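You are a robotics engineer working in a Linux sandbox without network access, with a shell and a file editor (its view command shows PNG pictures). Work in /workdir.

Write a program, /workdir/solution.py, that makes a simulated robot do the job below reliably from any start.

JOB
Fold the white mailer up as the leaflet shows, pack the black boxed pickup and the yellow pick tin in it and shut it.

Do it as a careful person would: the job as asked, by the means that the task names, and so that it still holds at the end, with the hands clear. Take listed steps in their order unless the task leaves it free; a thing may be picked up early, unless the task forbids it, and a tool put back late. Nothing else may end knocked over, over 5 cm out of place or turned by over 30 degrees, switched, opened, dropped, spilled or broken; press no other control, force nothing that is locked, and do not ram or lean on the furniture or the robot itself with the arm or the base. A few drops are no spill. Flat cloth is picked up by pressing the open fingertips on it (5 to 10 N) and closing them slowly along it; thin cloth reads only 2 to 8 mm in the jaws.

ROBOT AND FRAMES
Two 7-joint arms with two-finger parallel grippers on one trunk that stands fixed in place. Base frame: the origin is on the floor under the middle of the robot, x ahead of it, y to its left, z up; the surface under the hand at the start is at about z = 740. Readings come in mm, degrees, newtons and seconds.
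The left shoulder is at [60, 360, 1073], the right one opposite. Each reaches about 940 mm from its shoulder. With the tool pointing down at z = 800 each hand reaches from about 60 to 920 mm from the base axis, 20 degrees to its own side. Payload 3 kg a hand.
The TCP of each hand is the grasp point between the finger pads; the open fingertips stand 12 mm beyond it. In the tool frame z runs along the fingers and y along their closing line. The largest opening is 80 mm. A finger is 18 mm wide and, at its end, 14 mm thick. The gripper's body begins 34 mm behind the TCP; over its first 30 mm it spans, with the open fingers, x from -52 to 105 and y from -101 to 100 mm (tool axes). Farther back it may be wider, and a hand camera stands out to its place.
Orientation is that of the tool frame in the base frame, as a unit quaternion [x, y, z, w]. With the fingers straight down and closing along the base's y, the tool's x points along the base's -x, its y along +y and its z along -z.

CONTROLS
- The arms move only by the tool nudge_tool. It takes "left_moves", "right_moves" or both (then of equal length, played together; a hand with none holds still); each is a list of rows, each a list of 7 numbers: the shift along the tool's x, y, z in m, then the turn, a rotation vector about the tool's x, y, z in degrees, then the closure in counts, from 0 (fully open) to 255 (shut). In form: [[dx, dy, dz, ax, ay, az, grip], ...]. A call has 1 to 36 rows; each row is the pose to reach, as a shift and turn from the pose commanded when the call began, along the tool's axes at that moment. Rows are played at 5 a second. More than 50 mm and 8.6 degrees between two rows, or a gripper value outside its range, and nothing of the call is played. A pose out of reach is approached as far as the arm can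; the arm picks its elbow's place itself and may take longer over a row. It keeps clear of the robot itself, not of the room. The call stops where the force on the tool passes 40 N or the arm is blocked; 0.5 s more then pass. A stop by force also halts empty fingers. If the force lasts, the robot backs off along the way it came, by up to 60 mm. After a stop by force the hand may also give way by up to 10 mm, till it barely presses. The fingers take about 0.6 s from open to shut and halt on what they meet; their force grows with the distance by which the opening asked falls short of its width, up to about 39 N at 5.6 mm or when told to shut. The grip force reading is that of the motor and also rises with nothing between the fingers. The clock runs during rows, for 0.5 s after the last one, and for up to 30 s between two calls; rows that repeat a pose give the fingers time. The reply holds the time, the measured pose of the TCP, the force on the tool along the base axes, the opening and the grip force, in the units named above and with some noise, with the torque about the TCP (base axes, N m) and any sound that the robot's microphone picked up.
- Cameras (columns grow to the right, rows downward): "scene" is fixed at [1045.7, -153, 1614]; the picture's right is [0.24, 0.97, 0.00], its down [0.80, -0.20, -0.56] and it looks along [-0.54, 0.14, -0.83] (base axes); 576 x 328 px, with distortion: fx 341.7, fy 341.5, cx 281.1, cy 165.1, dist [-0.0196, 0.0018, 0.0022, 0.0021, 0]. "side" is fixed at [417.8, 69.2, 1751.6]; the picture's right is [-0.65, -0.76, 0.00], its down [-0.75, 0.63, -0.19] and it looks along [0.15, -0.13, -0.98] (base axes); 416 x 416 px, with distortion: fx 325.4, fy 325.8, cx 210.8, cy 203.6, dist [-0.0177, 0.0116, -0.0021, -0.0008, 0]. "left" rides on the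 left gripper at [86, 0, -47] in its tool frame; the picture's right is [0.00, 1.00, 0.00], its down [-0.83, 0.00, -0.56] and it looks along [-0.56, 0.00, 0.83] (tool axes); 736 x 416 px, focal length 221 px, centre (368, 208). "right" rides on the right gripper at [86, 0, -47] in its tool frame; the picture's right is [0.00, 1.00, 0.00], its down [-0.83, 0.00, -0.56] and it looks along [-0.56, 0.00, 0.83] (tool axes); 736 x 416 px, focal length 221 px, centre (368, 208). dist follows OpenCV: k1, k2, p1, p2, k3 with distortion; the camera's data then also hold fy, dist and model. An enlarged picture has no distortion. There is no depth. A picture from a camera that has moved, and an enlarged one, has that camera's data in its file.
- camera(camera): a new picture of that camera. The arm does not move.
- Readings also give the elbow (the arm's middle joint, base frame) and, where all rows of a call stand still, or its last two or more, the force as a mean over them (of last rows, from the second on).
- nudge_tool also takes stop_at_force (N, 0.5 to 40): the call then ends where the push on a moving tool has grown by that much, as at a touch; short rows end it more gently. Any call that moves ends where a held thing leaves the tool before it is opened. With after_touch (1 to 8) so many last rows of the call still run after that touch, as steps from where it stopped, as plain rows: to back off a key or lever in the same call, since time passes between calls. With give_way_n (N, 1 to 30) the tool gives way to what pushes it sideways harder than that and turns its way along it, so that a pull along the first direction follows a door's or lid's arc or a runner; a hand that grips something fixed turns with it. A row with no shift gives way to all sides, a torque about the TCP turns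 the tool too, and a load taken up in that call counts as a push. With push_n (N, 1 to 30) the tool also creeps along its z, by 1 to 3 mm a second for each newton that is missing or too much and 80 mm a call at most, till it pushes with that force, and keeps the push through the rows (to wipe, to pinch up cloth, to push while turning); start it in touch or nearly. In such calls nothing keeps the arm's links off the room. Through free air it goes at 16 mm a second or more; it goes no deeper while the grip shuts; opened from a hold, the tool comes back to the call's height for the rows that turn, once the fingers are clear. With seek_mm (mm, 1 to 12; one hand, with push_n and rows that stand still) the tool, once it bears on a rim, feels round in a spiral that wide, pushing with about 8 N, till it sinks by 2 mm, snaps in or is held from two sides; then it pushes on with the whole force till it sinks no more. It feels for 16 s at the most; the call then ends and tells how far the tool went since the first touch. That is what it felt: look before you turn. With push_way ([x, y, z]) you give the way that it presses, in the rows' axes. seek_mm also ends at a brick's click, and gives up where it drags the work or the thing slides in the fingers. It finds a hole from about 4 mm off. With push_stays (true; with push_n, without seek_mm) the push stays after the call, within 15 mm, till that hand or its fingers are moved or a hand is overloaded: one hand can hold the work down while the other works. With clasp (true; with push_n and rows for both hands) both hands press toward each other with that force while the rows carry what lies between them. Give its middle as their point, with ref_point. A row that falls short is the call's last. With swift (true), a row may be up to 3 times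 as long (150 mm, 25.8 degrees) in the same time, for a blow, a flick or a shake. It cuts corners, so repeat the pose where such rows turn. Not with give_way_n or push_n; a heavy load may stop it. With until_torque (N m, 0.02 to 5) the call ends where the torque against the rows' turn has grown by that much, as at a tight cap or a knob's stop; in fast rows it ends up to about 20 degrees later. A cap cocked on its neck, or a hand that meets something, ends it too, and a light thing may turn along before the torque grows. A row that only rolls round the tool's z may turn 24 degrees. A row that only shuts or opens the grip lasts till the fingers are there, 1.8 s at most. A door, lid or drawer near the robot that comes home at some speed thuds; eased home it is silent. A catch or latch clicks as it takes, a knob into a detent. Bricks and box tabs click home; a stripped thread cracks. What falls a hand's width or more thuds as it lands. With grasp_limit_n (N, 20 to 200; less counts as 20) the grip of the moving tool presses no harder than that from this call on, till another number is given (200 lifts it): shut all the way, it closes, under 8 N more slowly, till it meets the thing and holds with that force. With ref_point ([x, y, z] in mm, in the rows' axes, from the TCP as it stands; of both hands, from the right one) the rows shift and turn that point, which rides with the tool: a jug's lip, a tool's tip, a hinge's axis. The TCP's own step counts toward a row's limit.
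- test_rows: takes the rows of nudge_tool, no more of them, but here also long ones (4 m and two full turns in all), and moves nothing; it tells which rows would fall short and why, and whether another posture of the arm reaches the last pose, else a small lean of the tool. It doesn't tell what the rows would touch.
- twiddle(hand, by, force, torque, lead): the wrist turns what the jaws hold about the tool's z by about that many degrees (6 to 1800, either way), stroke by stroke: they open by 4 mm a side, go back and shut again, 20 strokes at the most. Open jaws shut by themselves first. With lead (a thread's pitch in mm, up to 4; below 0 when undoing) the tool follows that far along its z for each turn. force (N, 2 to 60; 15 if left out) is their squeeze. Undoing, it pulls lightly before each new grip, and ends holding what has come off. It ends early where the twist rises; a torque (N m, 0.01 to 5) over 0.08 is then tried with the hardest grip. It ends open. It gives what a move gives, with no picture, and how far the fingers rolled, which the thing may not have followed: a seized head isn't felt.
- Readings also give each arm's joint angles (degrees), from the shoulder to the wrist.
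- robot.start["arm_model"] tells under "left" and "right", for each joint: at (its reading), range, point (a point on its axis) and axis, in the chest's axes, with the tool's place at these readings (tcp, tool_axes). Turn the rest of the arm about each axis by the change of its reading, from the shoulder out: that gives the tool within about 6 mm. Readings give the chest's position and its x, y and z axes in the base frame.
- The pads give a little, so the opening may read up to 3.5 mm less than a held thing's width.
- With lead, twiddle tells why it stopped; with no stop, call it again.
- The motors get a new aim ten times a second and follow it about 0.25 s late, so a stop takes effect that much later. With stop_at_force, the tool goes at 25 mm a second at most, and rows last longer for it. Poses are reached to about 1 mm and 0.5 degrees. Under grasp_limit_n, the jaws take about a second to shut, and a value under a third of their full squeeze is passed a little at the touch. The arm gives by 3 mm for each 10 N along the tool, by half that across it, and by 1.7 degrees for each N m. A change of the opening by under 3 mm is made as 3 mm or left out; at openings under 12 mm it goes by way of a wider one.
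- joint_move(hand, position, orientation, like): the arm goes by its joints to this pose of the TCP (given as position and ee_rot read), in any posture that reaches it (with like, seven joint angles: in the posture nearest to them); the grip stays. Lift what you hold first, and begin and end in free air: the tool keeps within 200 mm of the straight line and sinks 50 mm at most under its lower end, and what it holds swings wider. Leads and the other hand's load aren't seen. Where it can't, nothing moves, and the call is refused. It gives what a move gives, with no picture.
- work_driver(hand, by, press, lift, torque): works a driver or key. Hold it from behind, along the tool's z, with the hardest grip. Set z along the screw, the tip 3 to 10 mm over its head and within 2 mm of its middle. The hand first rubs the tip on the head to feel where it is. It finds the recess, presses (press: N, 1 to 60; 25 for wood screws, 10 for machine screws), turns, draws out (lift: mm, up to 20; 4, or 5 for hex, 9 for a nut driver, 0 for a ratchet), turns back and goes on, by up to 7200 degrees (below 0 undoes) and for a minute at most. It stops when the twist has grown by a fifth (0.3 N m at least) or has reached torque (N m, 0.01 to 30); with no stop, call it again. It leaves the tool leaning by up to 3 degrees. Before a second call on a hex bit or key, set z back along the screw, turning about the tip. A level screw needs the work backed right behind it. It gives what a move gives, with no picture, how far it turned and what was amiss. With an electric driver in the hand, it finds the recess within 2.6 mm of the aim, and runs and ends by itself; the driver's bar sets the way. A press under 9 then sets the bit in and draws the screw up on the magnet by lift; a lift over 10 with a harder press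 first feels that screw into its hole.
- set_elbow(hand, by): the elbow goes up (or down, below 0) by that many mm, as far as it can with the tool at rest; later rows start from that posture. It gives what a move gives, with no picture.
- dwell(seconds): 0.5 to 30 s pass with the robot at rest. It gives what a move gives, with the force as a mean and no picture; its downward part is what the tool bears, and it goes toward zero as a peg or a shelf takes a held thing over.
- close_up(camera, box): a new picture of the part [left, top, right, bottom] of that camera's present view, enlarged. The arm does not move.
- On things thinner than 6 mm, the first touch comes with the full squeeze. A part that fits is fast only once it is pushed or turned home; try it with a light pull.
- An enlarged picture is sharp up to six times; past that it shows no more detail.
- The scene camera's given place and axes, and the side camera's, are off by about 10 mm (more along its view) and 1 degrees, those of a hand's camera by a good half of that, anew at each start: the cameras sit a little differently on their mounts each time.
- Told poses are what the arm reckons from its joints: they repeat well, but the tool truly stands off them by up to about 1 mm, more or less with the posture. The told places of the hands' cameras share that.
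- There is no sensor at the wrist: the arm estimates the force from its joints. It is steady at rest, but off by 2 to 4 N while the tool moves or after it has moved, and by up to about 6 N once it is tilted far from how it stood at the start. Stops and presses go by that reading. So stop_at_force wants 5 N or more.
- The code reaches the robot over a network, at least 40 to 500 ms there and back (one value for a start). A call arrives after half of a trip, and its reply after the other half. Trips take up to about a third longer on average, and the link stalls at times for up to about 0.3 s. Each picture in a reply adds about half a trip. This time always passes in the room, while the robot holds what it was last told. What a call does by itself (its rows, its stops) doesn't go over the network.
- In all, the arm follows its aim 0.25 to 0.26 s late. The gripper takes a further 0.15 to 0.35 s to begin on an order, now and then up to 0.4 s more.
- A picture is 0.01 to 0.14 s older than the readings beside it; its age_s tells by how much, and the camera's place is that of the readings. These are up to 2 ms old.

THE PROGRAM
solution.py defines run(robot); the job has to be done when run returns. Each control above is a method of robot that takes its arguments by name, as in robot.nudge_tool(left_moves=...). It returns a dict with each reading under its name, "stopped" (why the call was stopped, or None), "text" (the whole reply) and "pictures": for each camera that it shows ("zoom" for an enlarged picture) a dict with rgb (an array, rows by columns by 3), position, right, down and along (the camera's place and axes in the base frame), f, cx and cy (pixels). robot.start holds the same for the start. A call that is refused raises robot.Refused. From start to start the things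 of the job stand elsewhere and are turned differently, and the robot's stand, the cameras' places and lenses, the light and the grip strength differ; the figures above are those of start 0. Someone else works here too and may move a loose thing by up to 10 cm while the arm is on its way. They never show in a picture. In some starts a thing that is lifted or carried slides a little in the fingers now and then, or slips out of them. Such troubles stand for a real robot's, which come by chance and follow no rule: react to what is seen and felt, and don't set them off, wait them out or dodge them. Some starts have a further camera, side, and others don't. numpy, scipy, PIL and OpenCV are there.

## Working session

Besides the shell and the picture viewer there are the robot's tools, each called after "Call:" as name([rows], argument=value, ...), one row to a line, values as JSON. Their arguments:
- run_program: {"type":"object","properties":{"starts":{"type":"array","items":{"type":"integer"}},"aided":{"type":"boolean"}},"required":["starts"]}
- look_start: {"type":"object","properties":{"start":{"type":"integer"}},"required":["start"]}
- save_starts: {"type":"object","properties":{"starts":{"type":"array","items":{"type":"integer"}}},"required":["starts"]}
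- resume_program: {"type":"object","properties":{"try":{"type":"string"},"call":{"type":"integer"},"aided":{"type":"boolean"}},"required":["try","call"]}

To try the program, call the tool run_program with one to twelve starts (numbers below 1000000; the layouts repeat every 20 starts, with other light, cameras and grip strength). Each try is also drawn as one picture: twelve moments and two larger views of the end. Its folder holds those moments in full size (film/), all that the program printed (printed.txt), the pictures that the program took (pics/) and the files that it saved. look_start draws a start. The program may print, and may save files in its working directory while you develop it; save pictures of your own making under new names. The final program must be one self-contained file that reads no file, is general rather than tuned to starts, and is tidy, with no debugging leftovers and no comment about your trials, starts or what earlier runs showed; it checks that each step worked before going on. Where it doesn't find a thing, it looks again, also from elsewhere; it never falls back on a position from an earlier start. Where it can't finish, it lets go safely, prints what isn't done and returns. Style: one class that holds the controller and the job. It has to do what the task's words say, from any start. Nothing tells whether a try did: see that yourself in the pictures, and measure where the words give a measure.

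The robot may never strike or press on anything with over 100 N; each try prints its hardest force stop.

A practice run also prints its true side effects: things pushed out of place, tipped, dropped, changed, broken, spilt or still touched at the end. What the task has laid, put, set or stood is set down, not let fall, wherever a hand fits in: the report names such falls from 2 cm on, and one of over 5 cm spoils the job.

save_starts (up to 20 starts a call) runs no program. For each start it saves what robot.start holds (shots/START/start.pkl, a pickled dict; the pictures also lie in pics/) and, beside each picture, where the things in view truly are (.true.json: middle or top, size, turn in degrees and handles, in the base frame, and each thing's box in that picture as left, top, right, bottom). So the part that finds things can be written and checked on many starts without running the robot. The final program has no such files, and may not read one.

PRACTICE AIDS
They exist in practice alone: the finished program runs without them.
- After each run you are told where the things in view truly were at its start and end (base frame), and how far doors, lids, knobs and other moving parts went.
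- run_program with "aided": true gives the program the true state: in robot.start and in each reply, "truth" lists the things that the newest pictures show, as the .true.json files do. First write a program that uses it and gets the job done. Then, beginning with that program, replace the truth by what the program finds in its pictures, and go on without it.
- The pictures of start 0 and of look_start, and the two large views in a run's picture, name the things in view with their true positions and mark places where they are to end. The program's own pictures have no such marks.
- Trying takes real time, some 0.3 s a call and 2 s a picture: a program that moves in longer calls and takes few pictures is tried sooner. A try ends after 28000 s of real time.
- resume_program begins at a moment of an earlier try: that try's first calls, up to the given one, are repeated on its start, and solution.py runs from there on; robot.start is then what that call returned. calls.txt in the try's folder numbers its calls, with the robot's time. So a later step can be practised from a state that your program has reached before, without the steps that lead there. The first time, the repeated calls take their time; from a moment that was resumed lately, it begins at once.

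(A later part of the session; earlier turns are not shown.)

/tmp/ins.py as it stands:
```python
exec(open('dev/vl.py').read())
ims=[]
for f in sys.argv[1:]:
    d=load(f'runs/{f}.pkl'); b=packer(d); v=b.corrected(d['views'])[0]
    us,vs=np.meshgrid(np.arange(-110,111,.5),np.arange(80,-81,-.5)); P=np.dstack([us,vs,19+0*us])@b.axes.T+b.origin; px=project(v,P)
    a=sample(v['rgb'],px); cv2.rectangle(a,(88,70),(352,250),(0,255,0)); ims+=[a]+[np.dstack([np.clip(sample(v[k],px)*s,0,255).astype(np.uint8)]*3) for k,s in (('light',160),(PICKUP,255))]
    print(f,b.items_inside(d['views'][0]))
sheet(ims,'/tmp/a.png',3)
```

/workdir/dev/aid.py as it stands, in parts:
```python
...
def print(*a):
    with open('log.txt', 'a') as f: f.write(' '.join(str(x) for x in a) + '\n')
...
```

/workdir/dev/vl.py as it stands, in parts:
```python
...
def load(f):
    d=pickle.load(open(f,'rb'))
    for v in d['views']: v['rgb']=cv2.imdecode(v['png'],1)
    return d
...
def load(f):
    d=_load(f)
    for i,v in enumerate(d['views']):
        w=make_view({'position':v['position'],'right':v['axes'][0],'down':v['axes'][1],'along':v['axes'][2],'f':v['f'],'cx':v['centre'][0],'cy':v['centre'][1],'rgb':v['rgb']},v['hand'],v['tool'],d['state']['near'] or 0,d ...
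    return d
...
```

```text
truly, at the end (base frame, mm): white mailer middle [414.0, -44.0, 741.0], turned -90.0 degrees; black boxed pickup middle [413.0, -15.0, 752.0], turned 0.0 degrees; white mailer inside top [418.0, -44.0, 743.0], turned -90.0 degrees; yellow pick tin middle [410.0, -72.0, 751.0], turned -155.0 degrees; white mailer left wall top middle [415.0, 41.0, 801.0], turned to 87.8 degrees (shut 90.0, open 0.0); white mailer right wall top middle [414.0, -129.0, 801.0], turned to 88.0 degrees (shut 90.0, open 0.0); white mailer left lid wing middle [415.0, 34.0, 777.0], turned to 89.1 degrees (shut 90.0, open 0.0); white mailer left outer wall middle [415.0, 45.0, 771.0], turned to 89.5 degrees (shut 90.0, open 0.0); white mailer left front ear middle [384.0, 41.0, 770.0], turned to 89.5 degrees (shut 90.0, open 0.0); white mailer left inner wall middle [415.0, 38.0, 772.0], turned to 91.5 degrees (shut 90.0, open 0.0); white mailer right lid wing middle [415.0, -121.0, 777.0], turned to 89.0 degrees (shut 90.0, open 0.0); white mailer right back ear middle [444.0, -129.0, 769.0], turned to 89.5 degrees (shut 90.0, open 0.0); white mailer right outer wall middle [414.0, -132.0, 771.0], turned to 89.5 degrees (shut 90.0, open 0.0); white mailer left back ear middle [444.0, 41.0, 769.0], turned to 89.5 degrees (shut 90.0, open 0.0); white mailer right inner wall middle [414.0, -125.0, 772.0], turned to 91.3 degrees (shut 90.0, open 0.0); white mailer right front ear middle [383.0, -129.0, 770.0], turned to 89.5 degrees (shut 90.0, open 0.0)
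truly, parts that move: white mailer left lid wing turns from 90 (shut) to 0 (open) degrees: 0 at the start, 0 to 151.5 on the way, 89.1 at the end; white mailer left back ear turns from 90 (shut) to 0 (open) degrees: 0 at the start, -23.8 to 142.9 on the way, 89.5 at the end; white mailer left inner wall turns from 90 (shut) to 0 (open) degrees: 0 at the start, 0 to 137.5 on the way, 91.5 at the end; white mailer left wall top turns from 90 (shut) to 0 (open) degrees: 0 at the start, -5.7 to 89.2 on the way, 87.8 at the end; white mailer left outer wall turns from 90 (shut) to 0 (open) degrees: -0 at the start, -2.1 to 90.6 on the way, 89.5 at the end; white mailer lid turns from 90 (shut) to 0 (open) degrees: -0 at the start, -0 to 91.3 on the way, 91.3 at the end; white mailer back wall turns from 90 (shut) to 0 (open) degrees: -0 at the start, -0.2 to 146.3 on the way, 91.2 at the end; white mailer tuck flap turns from 90 (shut) to 0 (open) degrees: -0 at the start, -0 to 145.2 on the way, 88.3 at the end
Interrupted: the pickup has moved

start 159: the program ran to its end; ended at 1507 s after 561 calls; force stops 0; side effects: none; picture: runs/123_start159/film.png
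truly, at the start (base frame, mm): white mailer middle [363.0, -113.0, 741.0], turned -58.0 degrees; black boxed pickup middle [371.0, 181.0, 749.0], turned -119.0 degrees; white mailer inside top [366.0, -111.0, 743.0], turned -58.0 degrees; yellow pick tin middle [359.0, -425.0, 748.0], turned -86.0 degrees; white mailer right inner wall middle [459.0, -269.0, 741.0], turned to 0.0 degrees (shut 90.0, open 0.0); white mailer tuck flap middle [570.0, 15.0, 741.0], turned to -0.0 degrees (shut 90.0, open 0.0); white mailer right wall top middle [442.0, -242.0, 741.0], turned to 0.0 degrees (shut 90.0, open 0.0); white mailer right outer wall middle [425.0, -214.0, 741.0], turned to -0.0 degrees (shut 90.0, open 0.0); white mailer right front ear middle [350.0, -249.0, 741.0], turned to -0.0 degrees (shut 90.0, open 0.0); white mailer left lid wing middle [452.0, 58.0, 741.0], turned to 0.0 degrees (shut 90.0, open 0.0); white mailer lid middle [503.0, -26.0, 741.0], turned to -0.0 degrees (shut 90.0, open 0.0); mailer leaflet middle [763.0, -156.0, 873.0], turned -99.0 degrees; white mailer right back ear middle [490.0, -163.0, 741.0], turned to 0.0 degrees (shut 90.0, open 0.0); white mailer right lid wing middle [556.0, -110.0, 741.0], turned to 0.0 degrees (shut 90.0, open 0.0); white mailer back wall middle [434.0, -69.0, 741.0], turned to -0.0 degrees (shut 90.0, open 0.0); white mailer left back ear middle [375.0, 22.0, 741.0], turned to 0.0 degrees (shut 90.0, open 0.0)
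truly, at the end (base frame, mm): white mailer middle [431.0, -137.0, 741.0], turned -94.0 degrees; black boxed pickup middle [433.0, -110.0, 752.0], turned -5.0 degrees; white mailer inside top [435.0, -137.0, 743.0], turned -94.0 degrees; yellow pick tin middle [427.0, -166.0, 751.0], turned 133.0 degrees; white mailer left wall top middle [438.0, -52.0, 801.0], turned to 87.4 degrees (shut 90.0, open 0.0); white mailer right wall top middle [424.0, -222.0, 801.0], turned to 87.7 degrees (shut 90.0, open 0.0); white mailer left lid wing middle [438.0, -60.0, 777.0], turned to 89.0 degrees (shut 90.0, open 0.0); white mailer left outer wall middle [438.0, -49.0, 771.0], turned to 89.5 degrees (shut 90.0, open 0.0); white mailer left front ear middle [407.0, -50.0, 770.0], turned to 89.5 degrees (shut 90.0, open 0.0); white mailer left inner wall middle [437.0, -56.0, 772.0], turned to 91.9 degrees (shut 90.0, open 0.0); white mailer right back ear middle [454.0, -224.0, 769.0], turned to 89.5 degrees (shut 90.0, open 0.0); white mailer right lid wing middle [426.0, -214.0, 777.0], turned to 89.0 degrees (shut 90.0, open 0.0); white mailer right outer wall middle [424.0, -225.0, 771.0], turned to 89.5 degrees (shut 90.0, open 0.0); white mailer left back ear middle [467.0, -54.0, 769.0], turned to 89.5 degrees (shut 90.0, open 0.0); white mailer right inner wall middle [425.0, -218.0, 772.0], turned to 91.6 degrees (shut 90.0, open 0.0); white mailer right front ear middle [394.0, -219.0, 770.0], turned to 89.5 degrees (shut 90.0, open 0.0)
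truly, parts that move: white mailer right inner wall turns from 90 (shut) to 0 (open) degrees: 0 at the start, 0 to 134.4 on the way, 91.6 at the end; white mailer tuck flap turns from 90 (shut) to 0 (open) degrees: -0 at the start, -0 to 145.2 on the way, 88.3 at the end; white mailer right wall top turns from 90 (shut) to 0 (open) degrees: 0 at the start, -5.6 to 89.1 on the way, 87.7 at the end; white mailer right outer wall turns from 90 (shut) to 0 (open) degrees: -0 at the start, -2.1 to 90.6 on the way, 89.5 at the end; white mailer right front ear turns from 90 (shut) to 0 (open) degrees: -0 at the start, -25.2 to 148.9 on the way, 89.5 at the end; white mailer left lid wing turns from 90 (shut) to 0 (open) degrees: 0 at the start, 0 to 149.5 on the way, 89 at the end; white mailer lid turns from 90 (shut) to 0 (open) degrees: -0 at the start, -1.5 to 91.3 on the way, 91.3 at the end; white mailer right back ear turns from 90 (shut) to 0 (open) degrees: 0 at the start, -21.7 to 139.9 on the way, 89.5 at the end
```

```bash
cd /workdir && export PYTHONPATH=dev:$PYTHONPATH; cat dev/ins.py; ls runs/123_start158 runs/123_start158/film; for s in 142 144 146 158; do echo == $s; cat runs/123_start$s/printed.txt | cut -c1-200; done; grep -n -i "stop\|force" runs/123_start158/calls.txt | head; python3 dev/ins.py 123_
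```

```text
# montage of the last look from straight above into the box, for the tries of a run
import sys, glob, json, cv2, numpy as np
tiles=[]
for d in sorted(glob.glob('runs/%s*' % sys.argv[1]), key=lambda d:int(d.split('start')[1].split('_')[0])):
    best=None
    for f in sorted(glob.glob(d+'/pics/*_zoom.json'), key=lambda f:int(f.split('/')[-1].split('_')[0])):
        j=json.load(open(f)); a=np.array(j['along']); 
        if abs(a[2]+0.827)<0.03: best=f
    im=cv2.imread(best.replace('.json','.png')) if best else np.zeros((416,736,3),np.uint8)
    h,w=im.shape[:2]; im=cv2.resize(im[:, w//2-h*2//3:w//2+h*2//3],(300,225))
    cv2.putText(im,d.split('start')[1],(4,20),0,0.7,(0,255,0),2); tiles.append(im)
while len(tiles)%4: tiles.append(tiles[0]*0)
cv2.imwrite('pics/ins.png',np.vstack([np.hstack(tiles[i:i+4]) for i in range(0,len(tiles),4)]))
runs/123_start158:
calls.txt
film
film.png
pics
printed.txt
solution.py

runs/123_start158/film:
00_0s.png
01_52s.png
02_89s.png
03_152s.png
04_221s.png
05_360s.png
06_503s.png
07_738s.png
08_865s.png
09_1070s.png
10_1252s.png
11_1497s.png
== 142
Interrupted: the pickup is not held well
== 144
Interrupted: a pose was out of reach
== 146
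Interrupted: the pickup is not held well
== 158
Interrupted: the pickup has moved
```

```bash
cd /workdir && export PYTHONPATH=dev:$PYTHONPATH && python3 - <<'E'
import glob, cv2, numpy as np
tiles=[]
for d in sorted(glob.glob('runs/123_start*')):
    f=sorted(glob.glob(d+'/film/11_*.png'))[0]; im=cv2.imread(f)
    h,w=im.shape[:2]; im=cv2.resize(im,(400,int(400*h/w)),interpolation=cv2.INTER_AREA)
    cv2.putText(im,d.split('start')[1],(4,20),0,0.7,(0,255,0),2); tiles.append(im)
print(h,w)
cv2.imwrite('pics/ends123.png',np.vstack([np.hstack(tiles[i:i+4]) for i in range(0,12,4)]))
E
head -c 600 runs/123_start158/calls.txt; awk '{print $4}' runs/123_start158/calls.txt | sort | uniq -c; awk 'NF>4' runs/123_start158/calls.txt | head
```

```text
400 640
1 2.7 s joint_move
2 3.8 s dwell
3 7.0 s joint_move
4 8.1 s dwell
5 8.1 s camera
6 8.3 s camera
7 13.0 s joint_move
8 14.1 s dwell
9 18.0 s joint_move
10 19.1 s dwell
11 19.1 s close_up
12 19.2 s close_up
13 19.4 s camera
14 19.5 s camera
15 27.2 s joint_move
16 32.2 s nudge_tool
17 34.6 s nudge_tool
18 37.3 s joint_move
19 39.9 s joint_move
20 45.2 s nudge_tool
21 47.3 s nudge_tool
22 48.5 s nudge_tool
23 50.1 s nudge_tool
24 51.7 s nudge_tool
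25 53.3 s nudge_tool
26 54.8 s nudge_tool
27 56.4 s nudge_tool
28 58.0 s nudge_tool
29 59.5 s nudge_tool
30 61.1 s nudge_tool
31 64.7 s nudge_tool
32 6     24 camera
     52 close_up
     81 dwell
    124 joint_move
    302 nudge_tool
```

View /workdir/pics/ins.png

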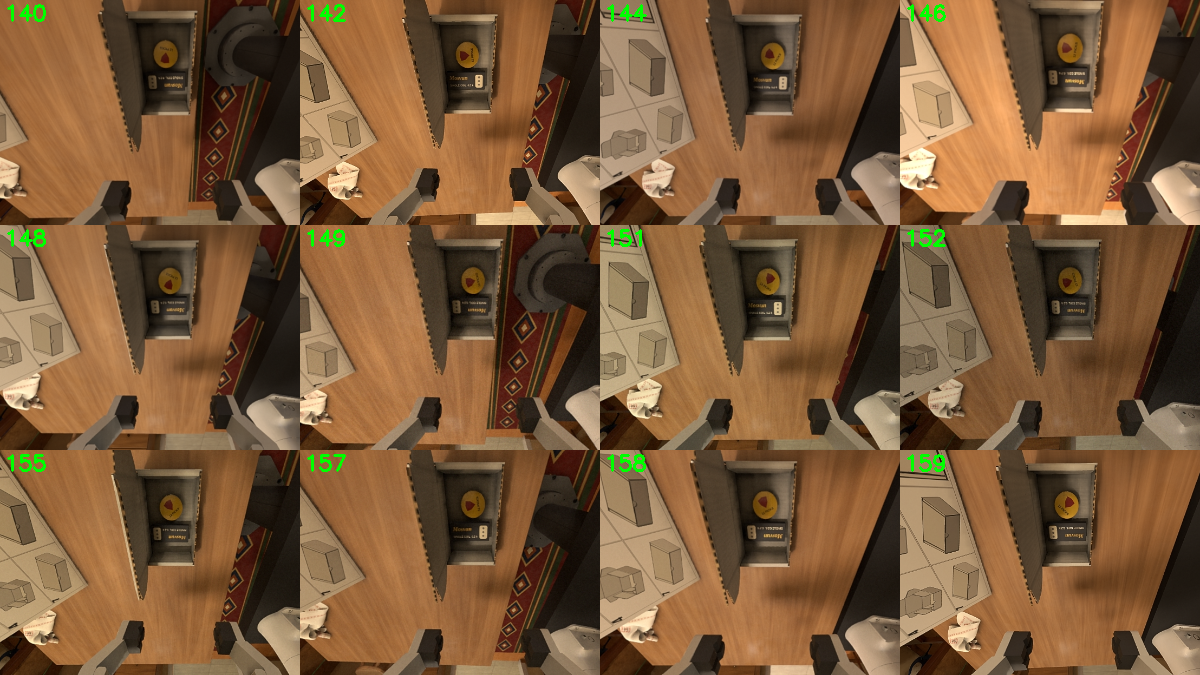

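View /workdir/pics/ends123.png

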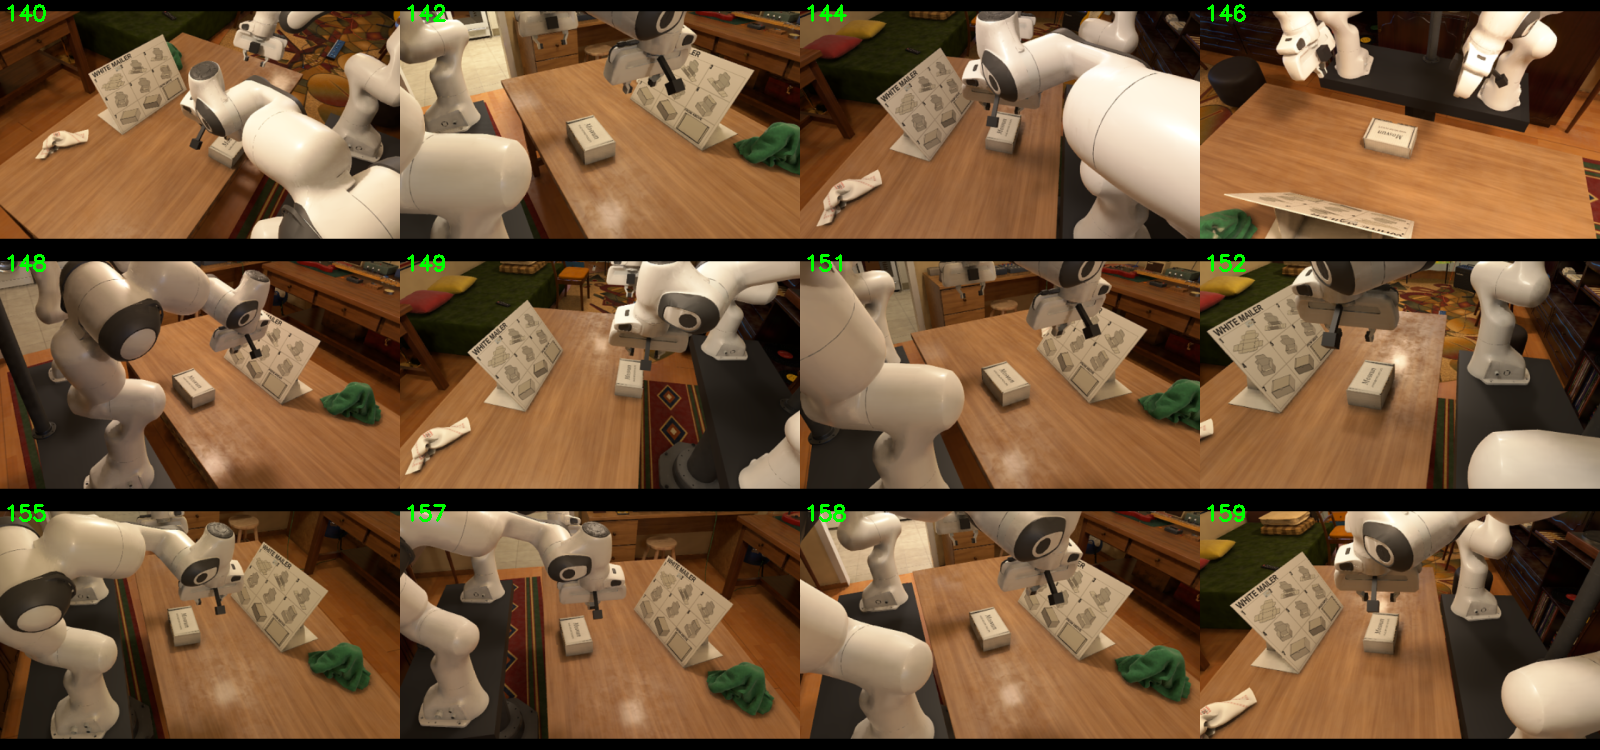

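View /workdir/runs/123_start158/film.png

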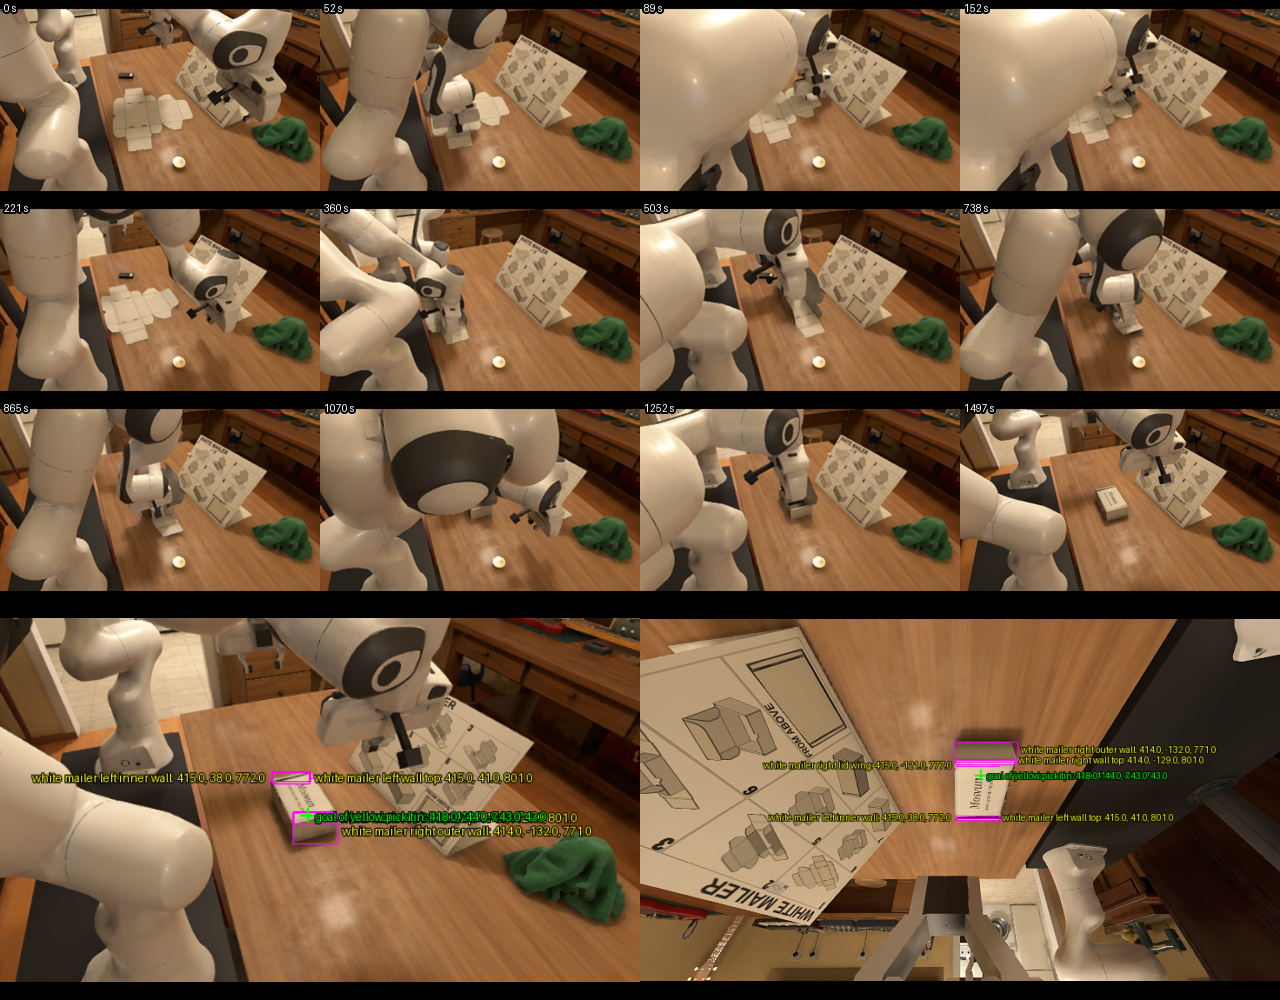

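```bash
cd /workdir && export PYTHONPATH=dev:$PYTHONPATH && python3 - <<'E'
import glob, cv2, json, numpy as np
ends={140:(450,-32),142:(449,-46),144:(418,-1),146:(445,-20),148:(444,-84),149:(491,-27),151:(451,-60),152:(450,-153),155:(437,-27),157:(463,-83),158:(414,-44),159:(431,-137)}
tiles=[]
for s,(x,y) in ends.items():
    fs=sorted(glob.glob(f'runs/123_start{s}/pics/*_zoom.json'),key=lambda f:int(f.split('/')[-1].split('_')[0]))[-2:]
    f=min(fs,key=lambda f:json.load(open(f))['position'][0]); j=json.load(open(f)); im=cv2.imread(f.replace('.json','.png'))
    r=(np.array([x,y,780.])-j['position'])@np.array([j['right'],j['down'],j['along']]).T
    c=np.array([j['cx'],j['cy']])+j['f']*r[:2]/r[2]; half=j['f']*135/r[2]
    t=cv2.warpAffine(im,np.array([[150/half,0,150-c[0]*150/half],[0,150/half,150-c[1]*150/half]]),(300,300),flags=cv2.INTER_CUBIC)
    cv2.putText(t,str(s),(4,20),0,0.7,(0,255,0),2); tiles.append(t)
cv2.imwrite('pics/tuck123.png',np.vstack([np.hstack(tiles[i:i+4]) for i in range(0,12,4)]))
# the hand-camera pictures taken while hovering over an item
tiles=[]
for s in (142,146,158):
    for f in sorted(glob.glob(f'runs/123_start{s}/pics/*.json'),key=lambda f:int(f.split('/')[-1].split('_')[0])):
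        j=json.load(open(f))
        if 'position' in j and j['position'][2]<930:
            im=cv2.resize(cv2.imread(f.replace('.json','.png')),(368,208),interpolation=cv2.INTER_AREA)
            cv2.putText(im,f'{s} {f.split("/")[-1][:-5]}',(4,20),0,0.6,(0,255,0),2); tiles.append(im); print(s,f.split('/')[-1],np.round(j['position']))
while len(tiles)%4: tiles.append(tiles[0]*0)
cv2.imwrite('pics/hover123.png',np.vstack([np.hstack(tiles[i:i+4]) for i in range(0,len(tiles),4)]))
E
```

```text
142 464_left.json [507. 381. 851.]
142 500_left.json [466. 359. 851.]
142 533_right.json [ 414. -360.  852.]
146 466_left.json [406. 384. 852.]
146 503_left.json [389. 355. 851.]
146 536_right.json [ 377. -353.  852.]
158 475_left.json [456. 230. 851.]
158 496_left.json [444. 242. 852.]
158 527_left.json [438. 288. 851.]
158 561_right.json [ 335. -455.  852.]
```

View /workdir/pics/tuck123.png

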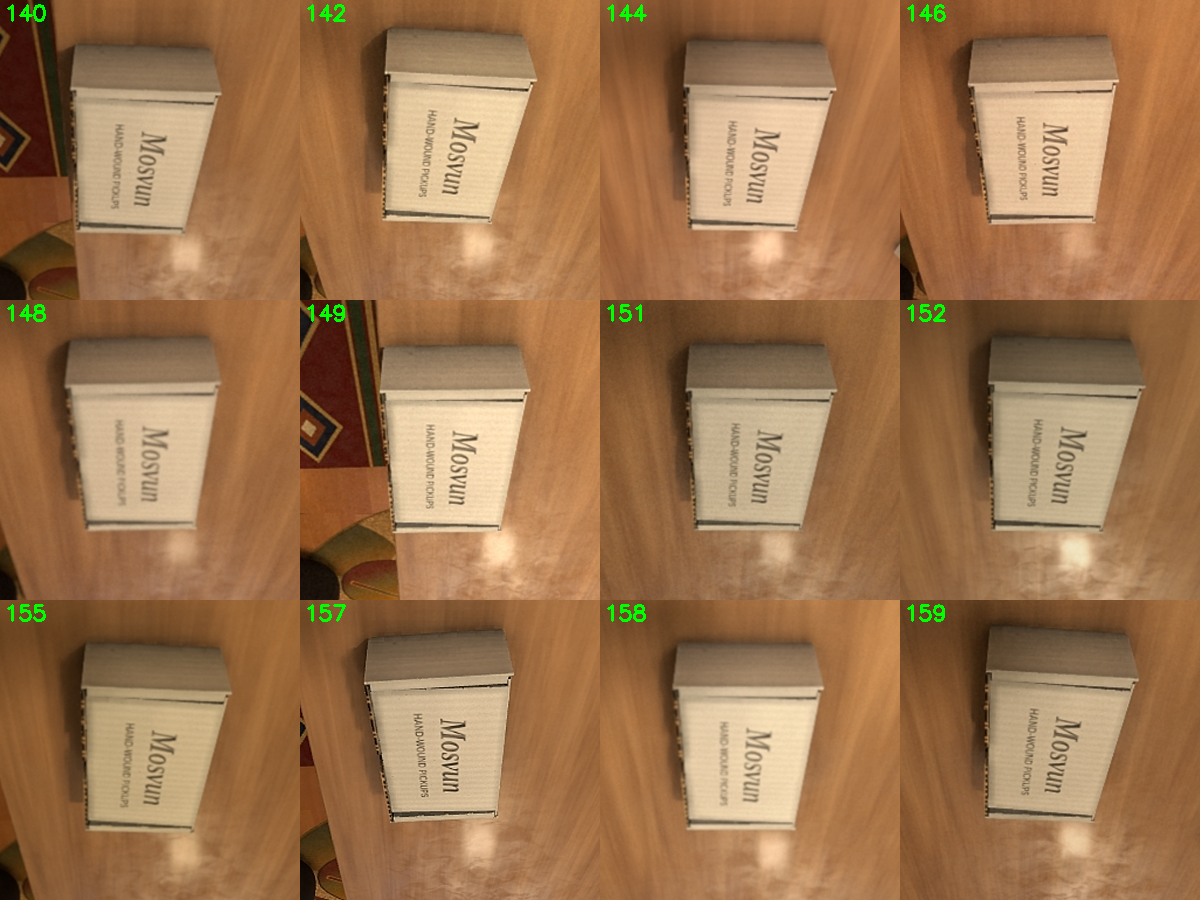

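View /workdir/pics/hover123.png

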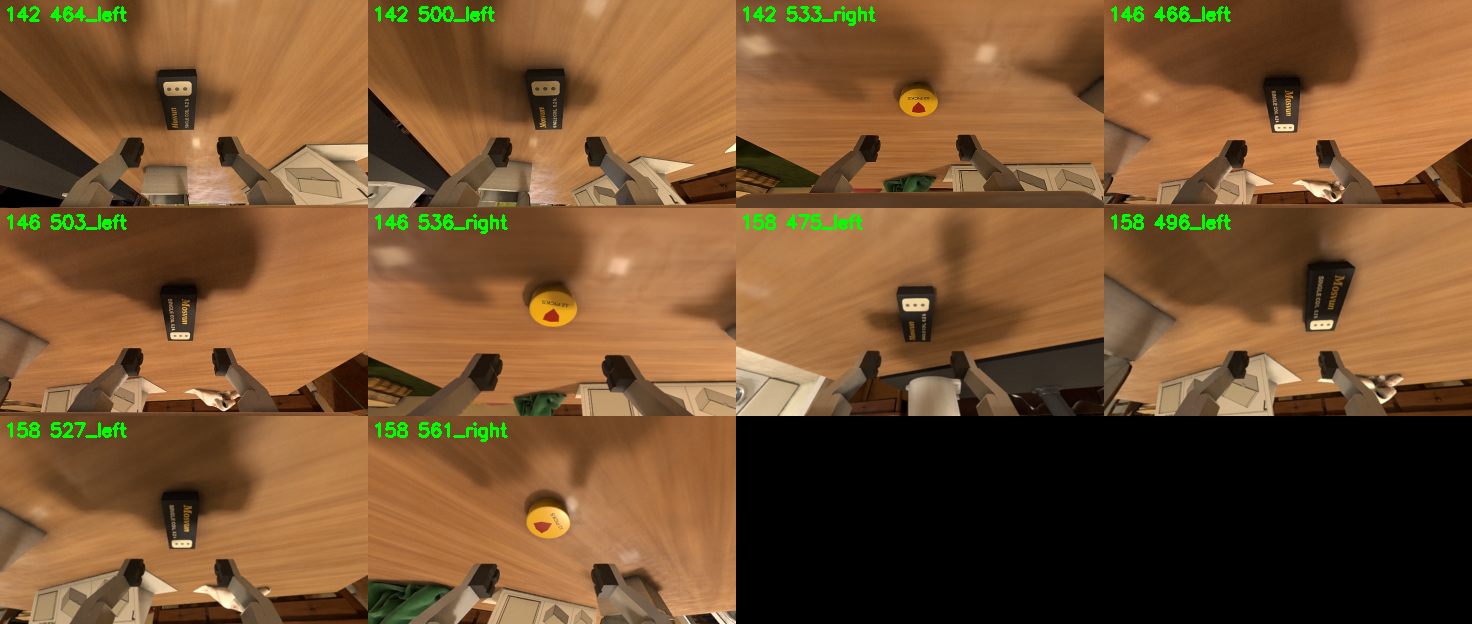

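```bash
cd /workdir && export PYTHONPATH=dev:$PYTHONPATH && cmp solution.py runs/123_start158/solution.py && echo same; python3 dev/cl.py 122_start138 453 464 left | cut -c1-120; awk 'NR>=472 && NR<=486 {printf "%s %.1f %s | ", $1, $2-p, $4} {p=$2}' runs/123_start158/calls.txt; echo; awk 'NR>=452 && NR<=466 {printf "%s %.1f %s | ", $1, $2-p, $4} {p=$2}' runs/122_start138/calls.txt; echo; for s in 158 159 157; do echo "== $s"; awk '{d=$2-p; p=$2; if($4=="nudge_tool"){n++; s=s sprintf(" %.1f",d)} else {if(n>=18 && $1>330) print $1-n ":" s; n=0; s=""}}' runs/123_start$s/calls.txt; done
```

```text
same
454 joint  p [-289.3   24.1  295.4] F [-1.  -2.2  0.2] w72.0 g0.0 
455 joint  p [-295.3   76.3  292.4] F [-4.  -2.9  0.3] w72.0 g0.1 
456 joint  p [-294.5  130.8  109.1] F [ 2.6  0.4 -0.5] w72.0 g0.0 
457 nudge l p [-312.2  -57.9   64.9] F [ 2.2 -2.1 -0.8] w65.9 g0.1 
459 nudge l p [-311.1  -55.4    8.9] F [ 0.8 -2.5  0.7] w65.9 g0.1 
460 nudge l p [-311.2  -55.5    8.9] F [ 0.7 -2.6  0.6] w39.1 g16.9 
461 nudge l p [-311.2  -55.5    8.9] F [ 0.8 -2.5  0.6] w39.1 g17.2 
462 nudge l p [-311.8  -55.3   44.9] F [ 2.2 -2.6 -2.9] w39.1 g17.0 
463 nudge l p [-239.3  126.8   44.9] F [ 0.3 -2.3  0.8] w39.1 g16.9 
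464 nudge l p [-239.6  126.8    9.3] F [ 1.3 -2.5  1.6] w39.1 g16.7 
472 0.8 nudge_tool | 473 0.9 nudge_tool | 474 1.9 nudge_tool | 475 2.7 nudge_tool | 476 3.8 nudge_tool | 477 1.5 nudge_tool | 478 2.0 nudge_tool | 479 3.3 nudge_tool | 480 2.7 joint_move | 481 2.5 joint_move | 482 1.0 dwell | 483 3.6 joint_move | 484 1.0 dwell | 485 0.1 close_up | 486 0.1 close_up | 
452 1.6 camera | 453 0.5 camera | 454 5.5 joint_move | 455 3.0 joint_move | 456 2.6 joint_move | 457 2.9 nudge_tool | 458 0.3 camera | 459 3.8 nudge_tool | 460 3.5 nudge_tool | 461 1.1 nudge_tool | 462 1.3 nudge_tool | 463 2.4 nudge_tool | 464 4.1 nudge_tool | 465 1.8 nudge_tool | 466 2.5 nudge_tool | 
== 158
343: 2.4 3.3 3.4 1.8 8.7 7.7 0.8 8.2 1.0 2.5 1.6 2.2 1.5 1.8 1.3 1.8 2.6 2.3 1.4 2.1 2.7 1.6 2.1 3.0
379: 2.9 3.4 3.4 1.7 8.5 7.7 0.8 8.2 1.4 2.4 1.7 2.2 1.7 1.7 1.3 1.8 2.5 2.4 1.4 2.1 2.8 1.6 2.1 3.2
== 159
368: 2.4 3.5 3.4 1.9 7.8 7.9 0.8 8.0 1.7 2.8 1.5 2.2 1.8 1.9 1.4 1.7 2.2 2.6 2.5 1.4 2.2 2.7 1.7 2.2 3.1
406: 2.8 3.4 3.5 1.8 7.9 7.8 0.8 8.0 1.4 2.4 1.9 2.0 1.8 1.7 1.6 2.1 2.6 2.5 1.2 2.2 4.6 1.7 2.2 3.1
== 157
333: 2.4 3.3 3.4 1.8 7.8 7.7 0.8 8.2 1.6 2.3 1.6 2.0 1.5 1.8 1.4 1.8 2.6 2.3 1.4 2.2 3.1 1.6 2.1 3.0
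369: 2.8 3.4 3.3 1.8 7.8 7.7 0.8 8.7 1.6 2.2 1.6 2.1 1.8 1.8 1.3 2.0 2.3 2.4 1.4 2.1 2.7 2.5 2.2 3.1
```

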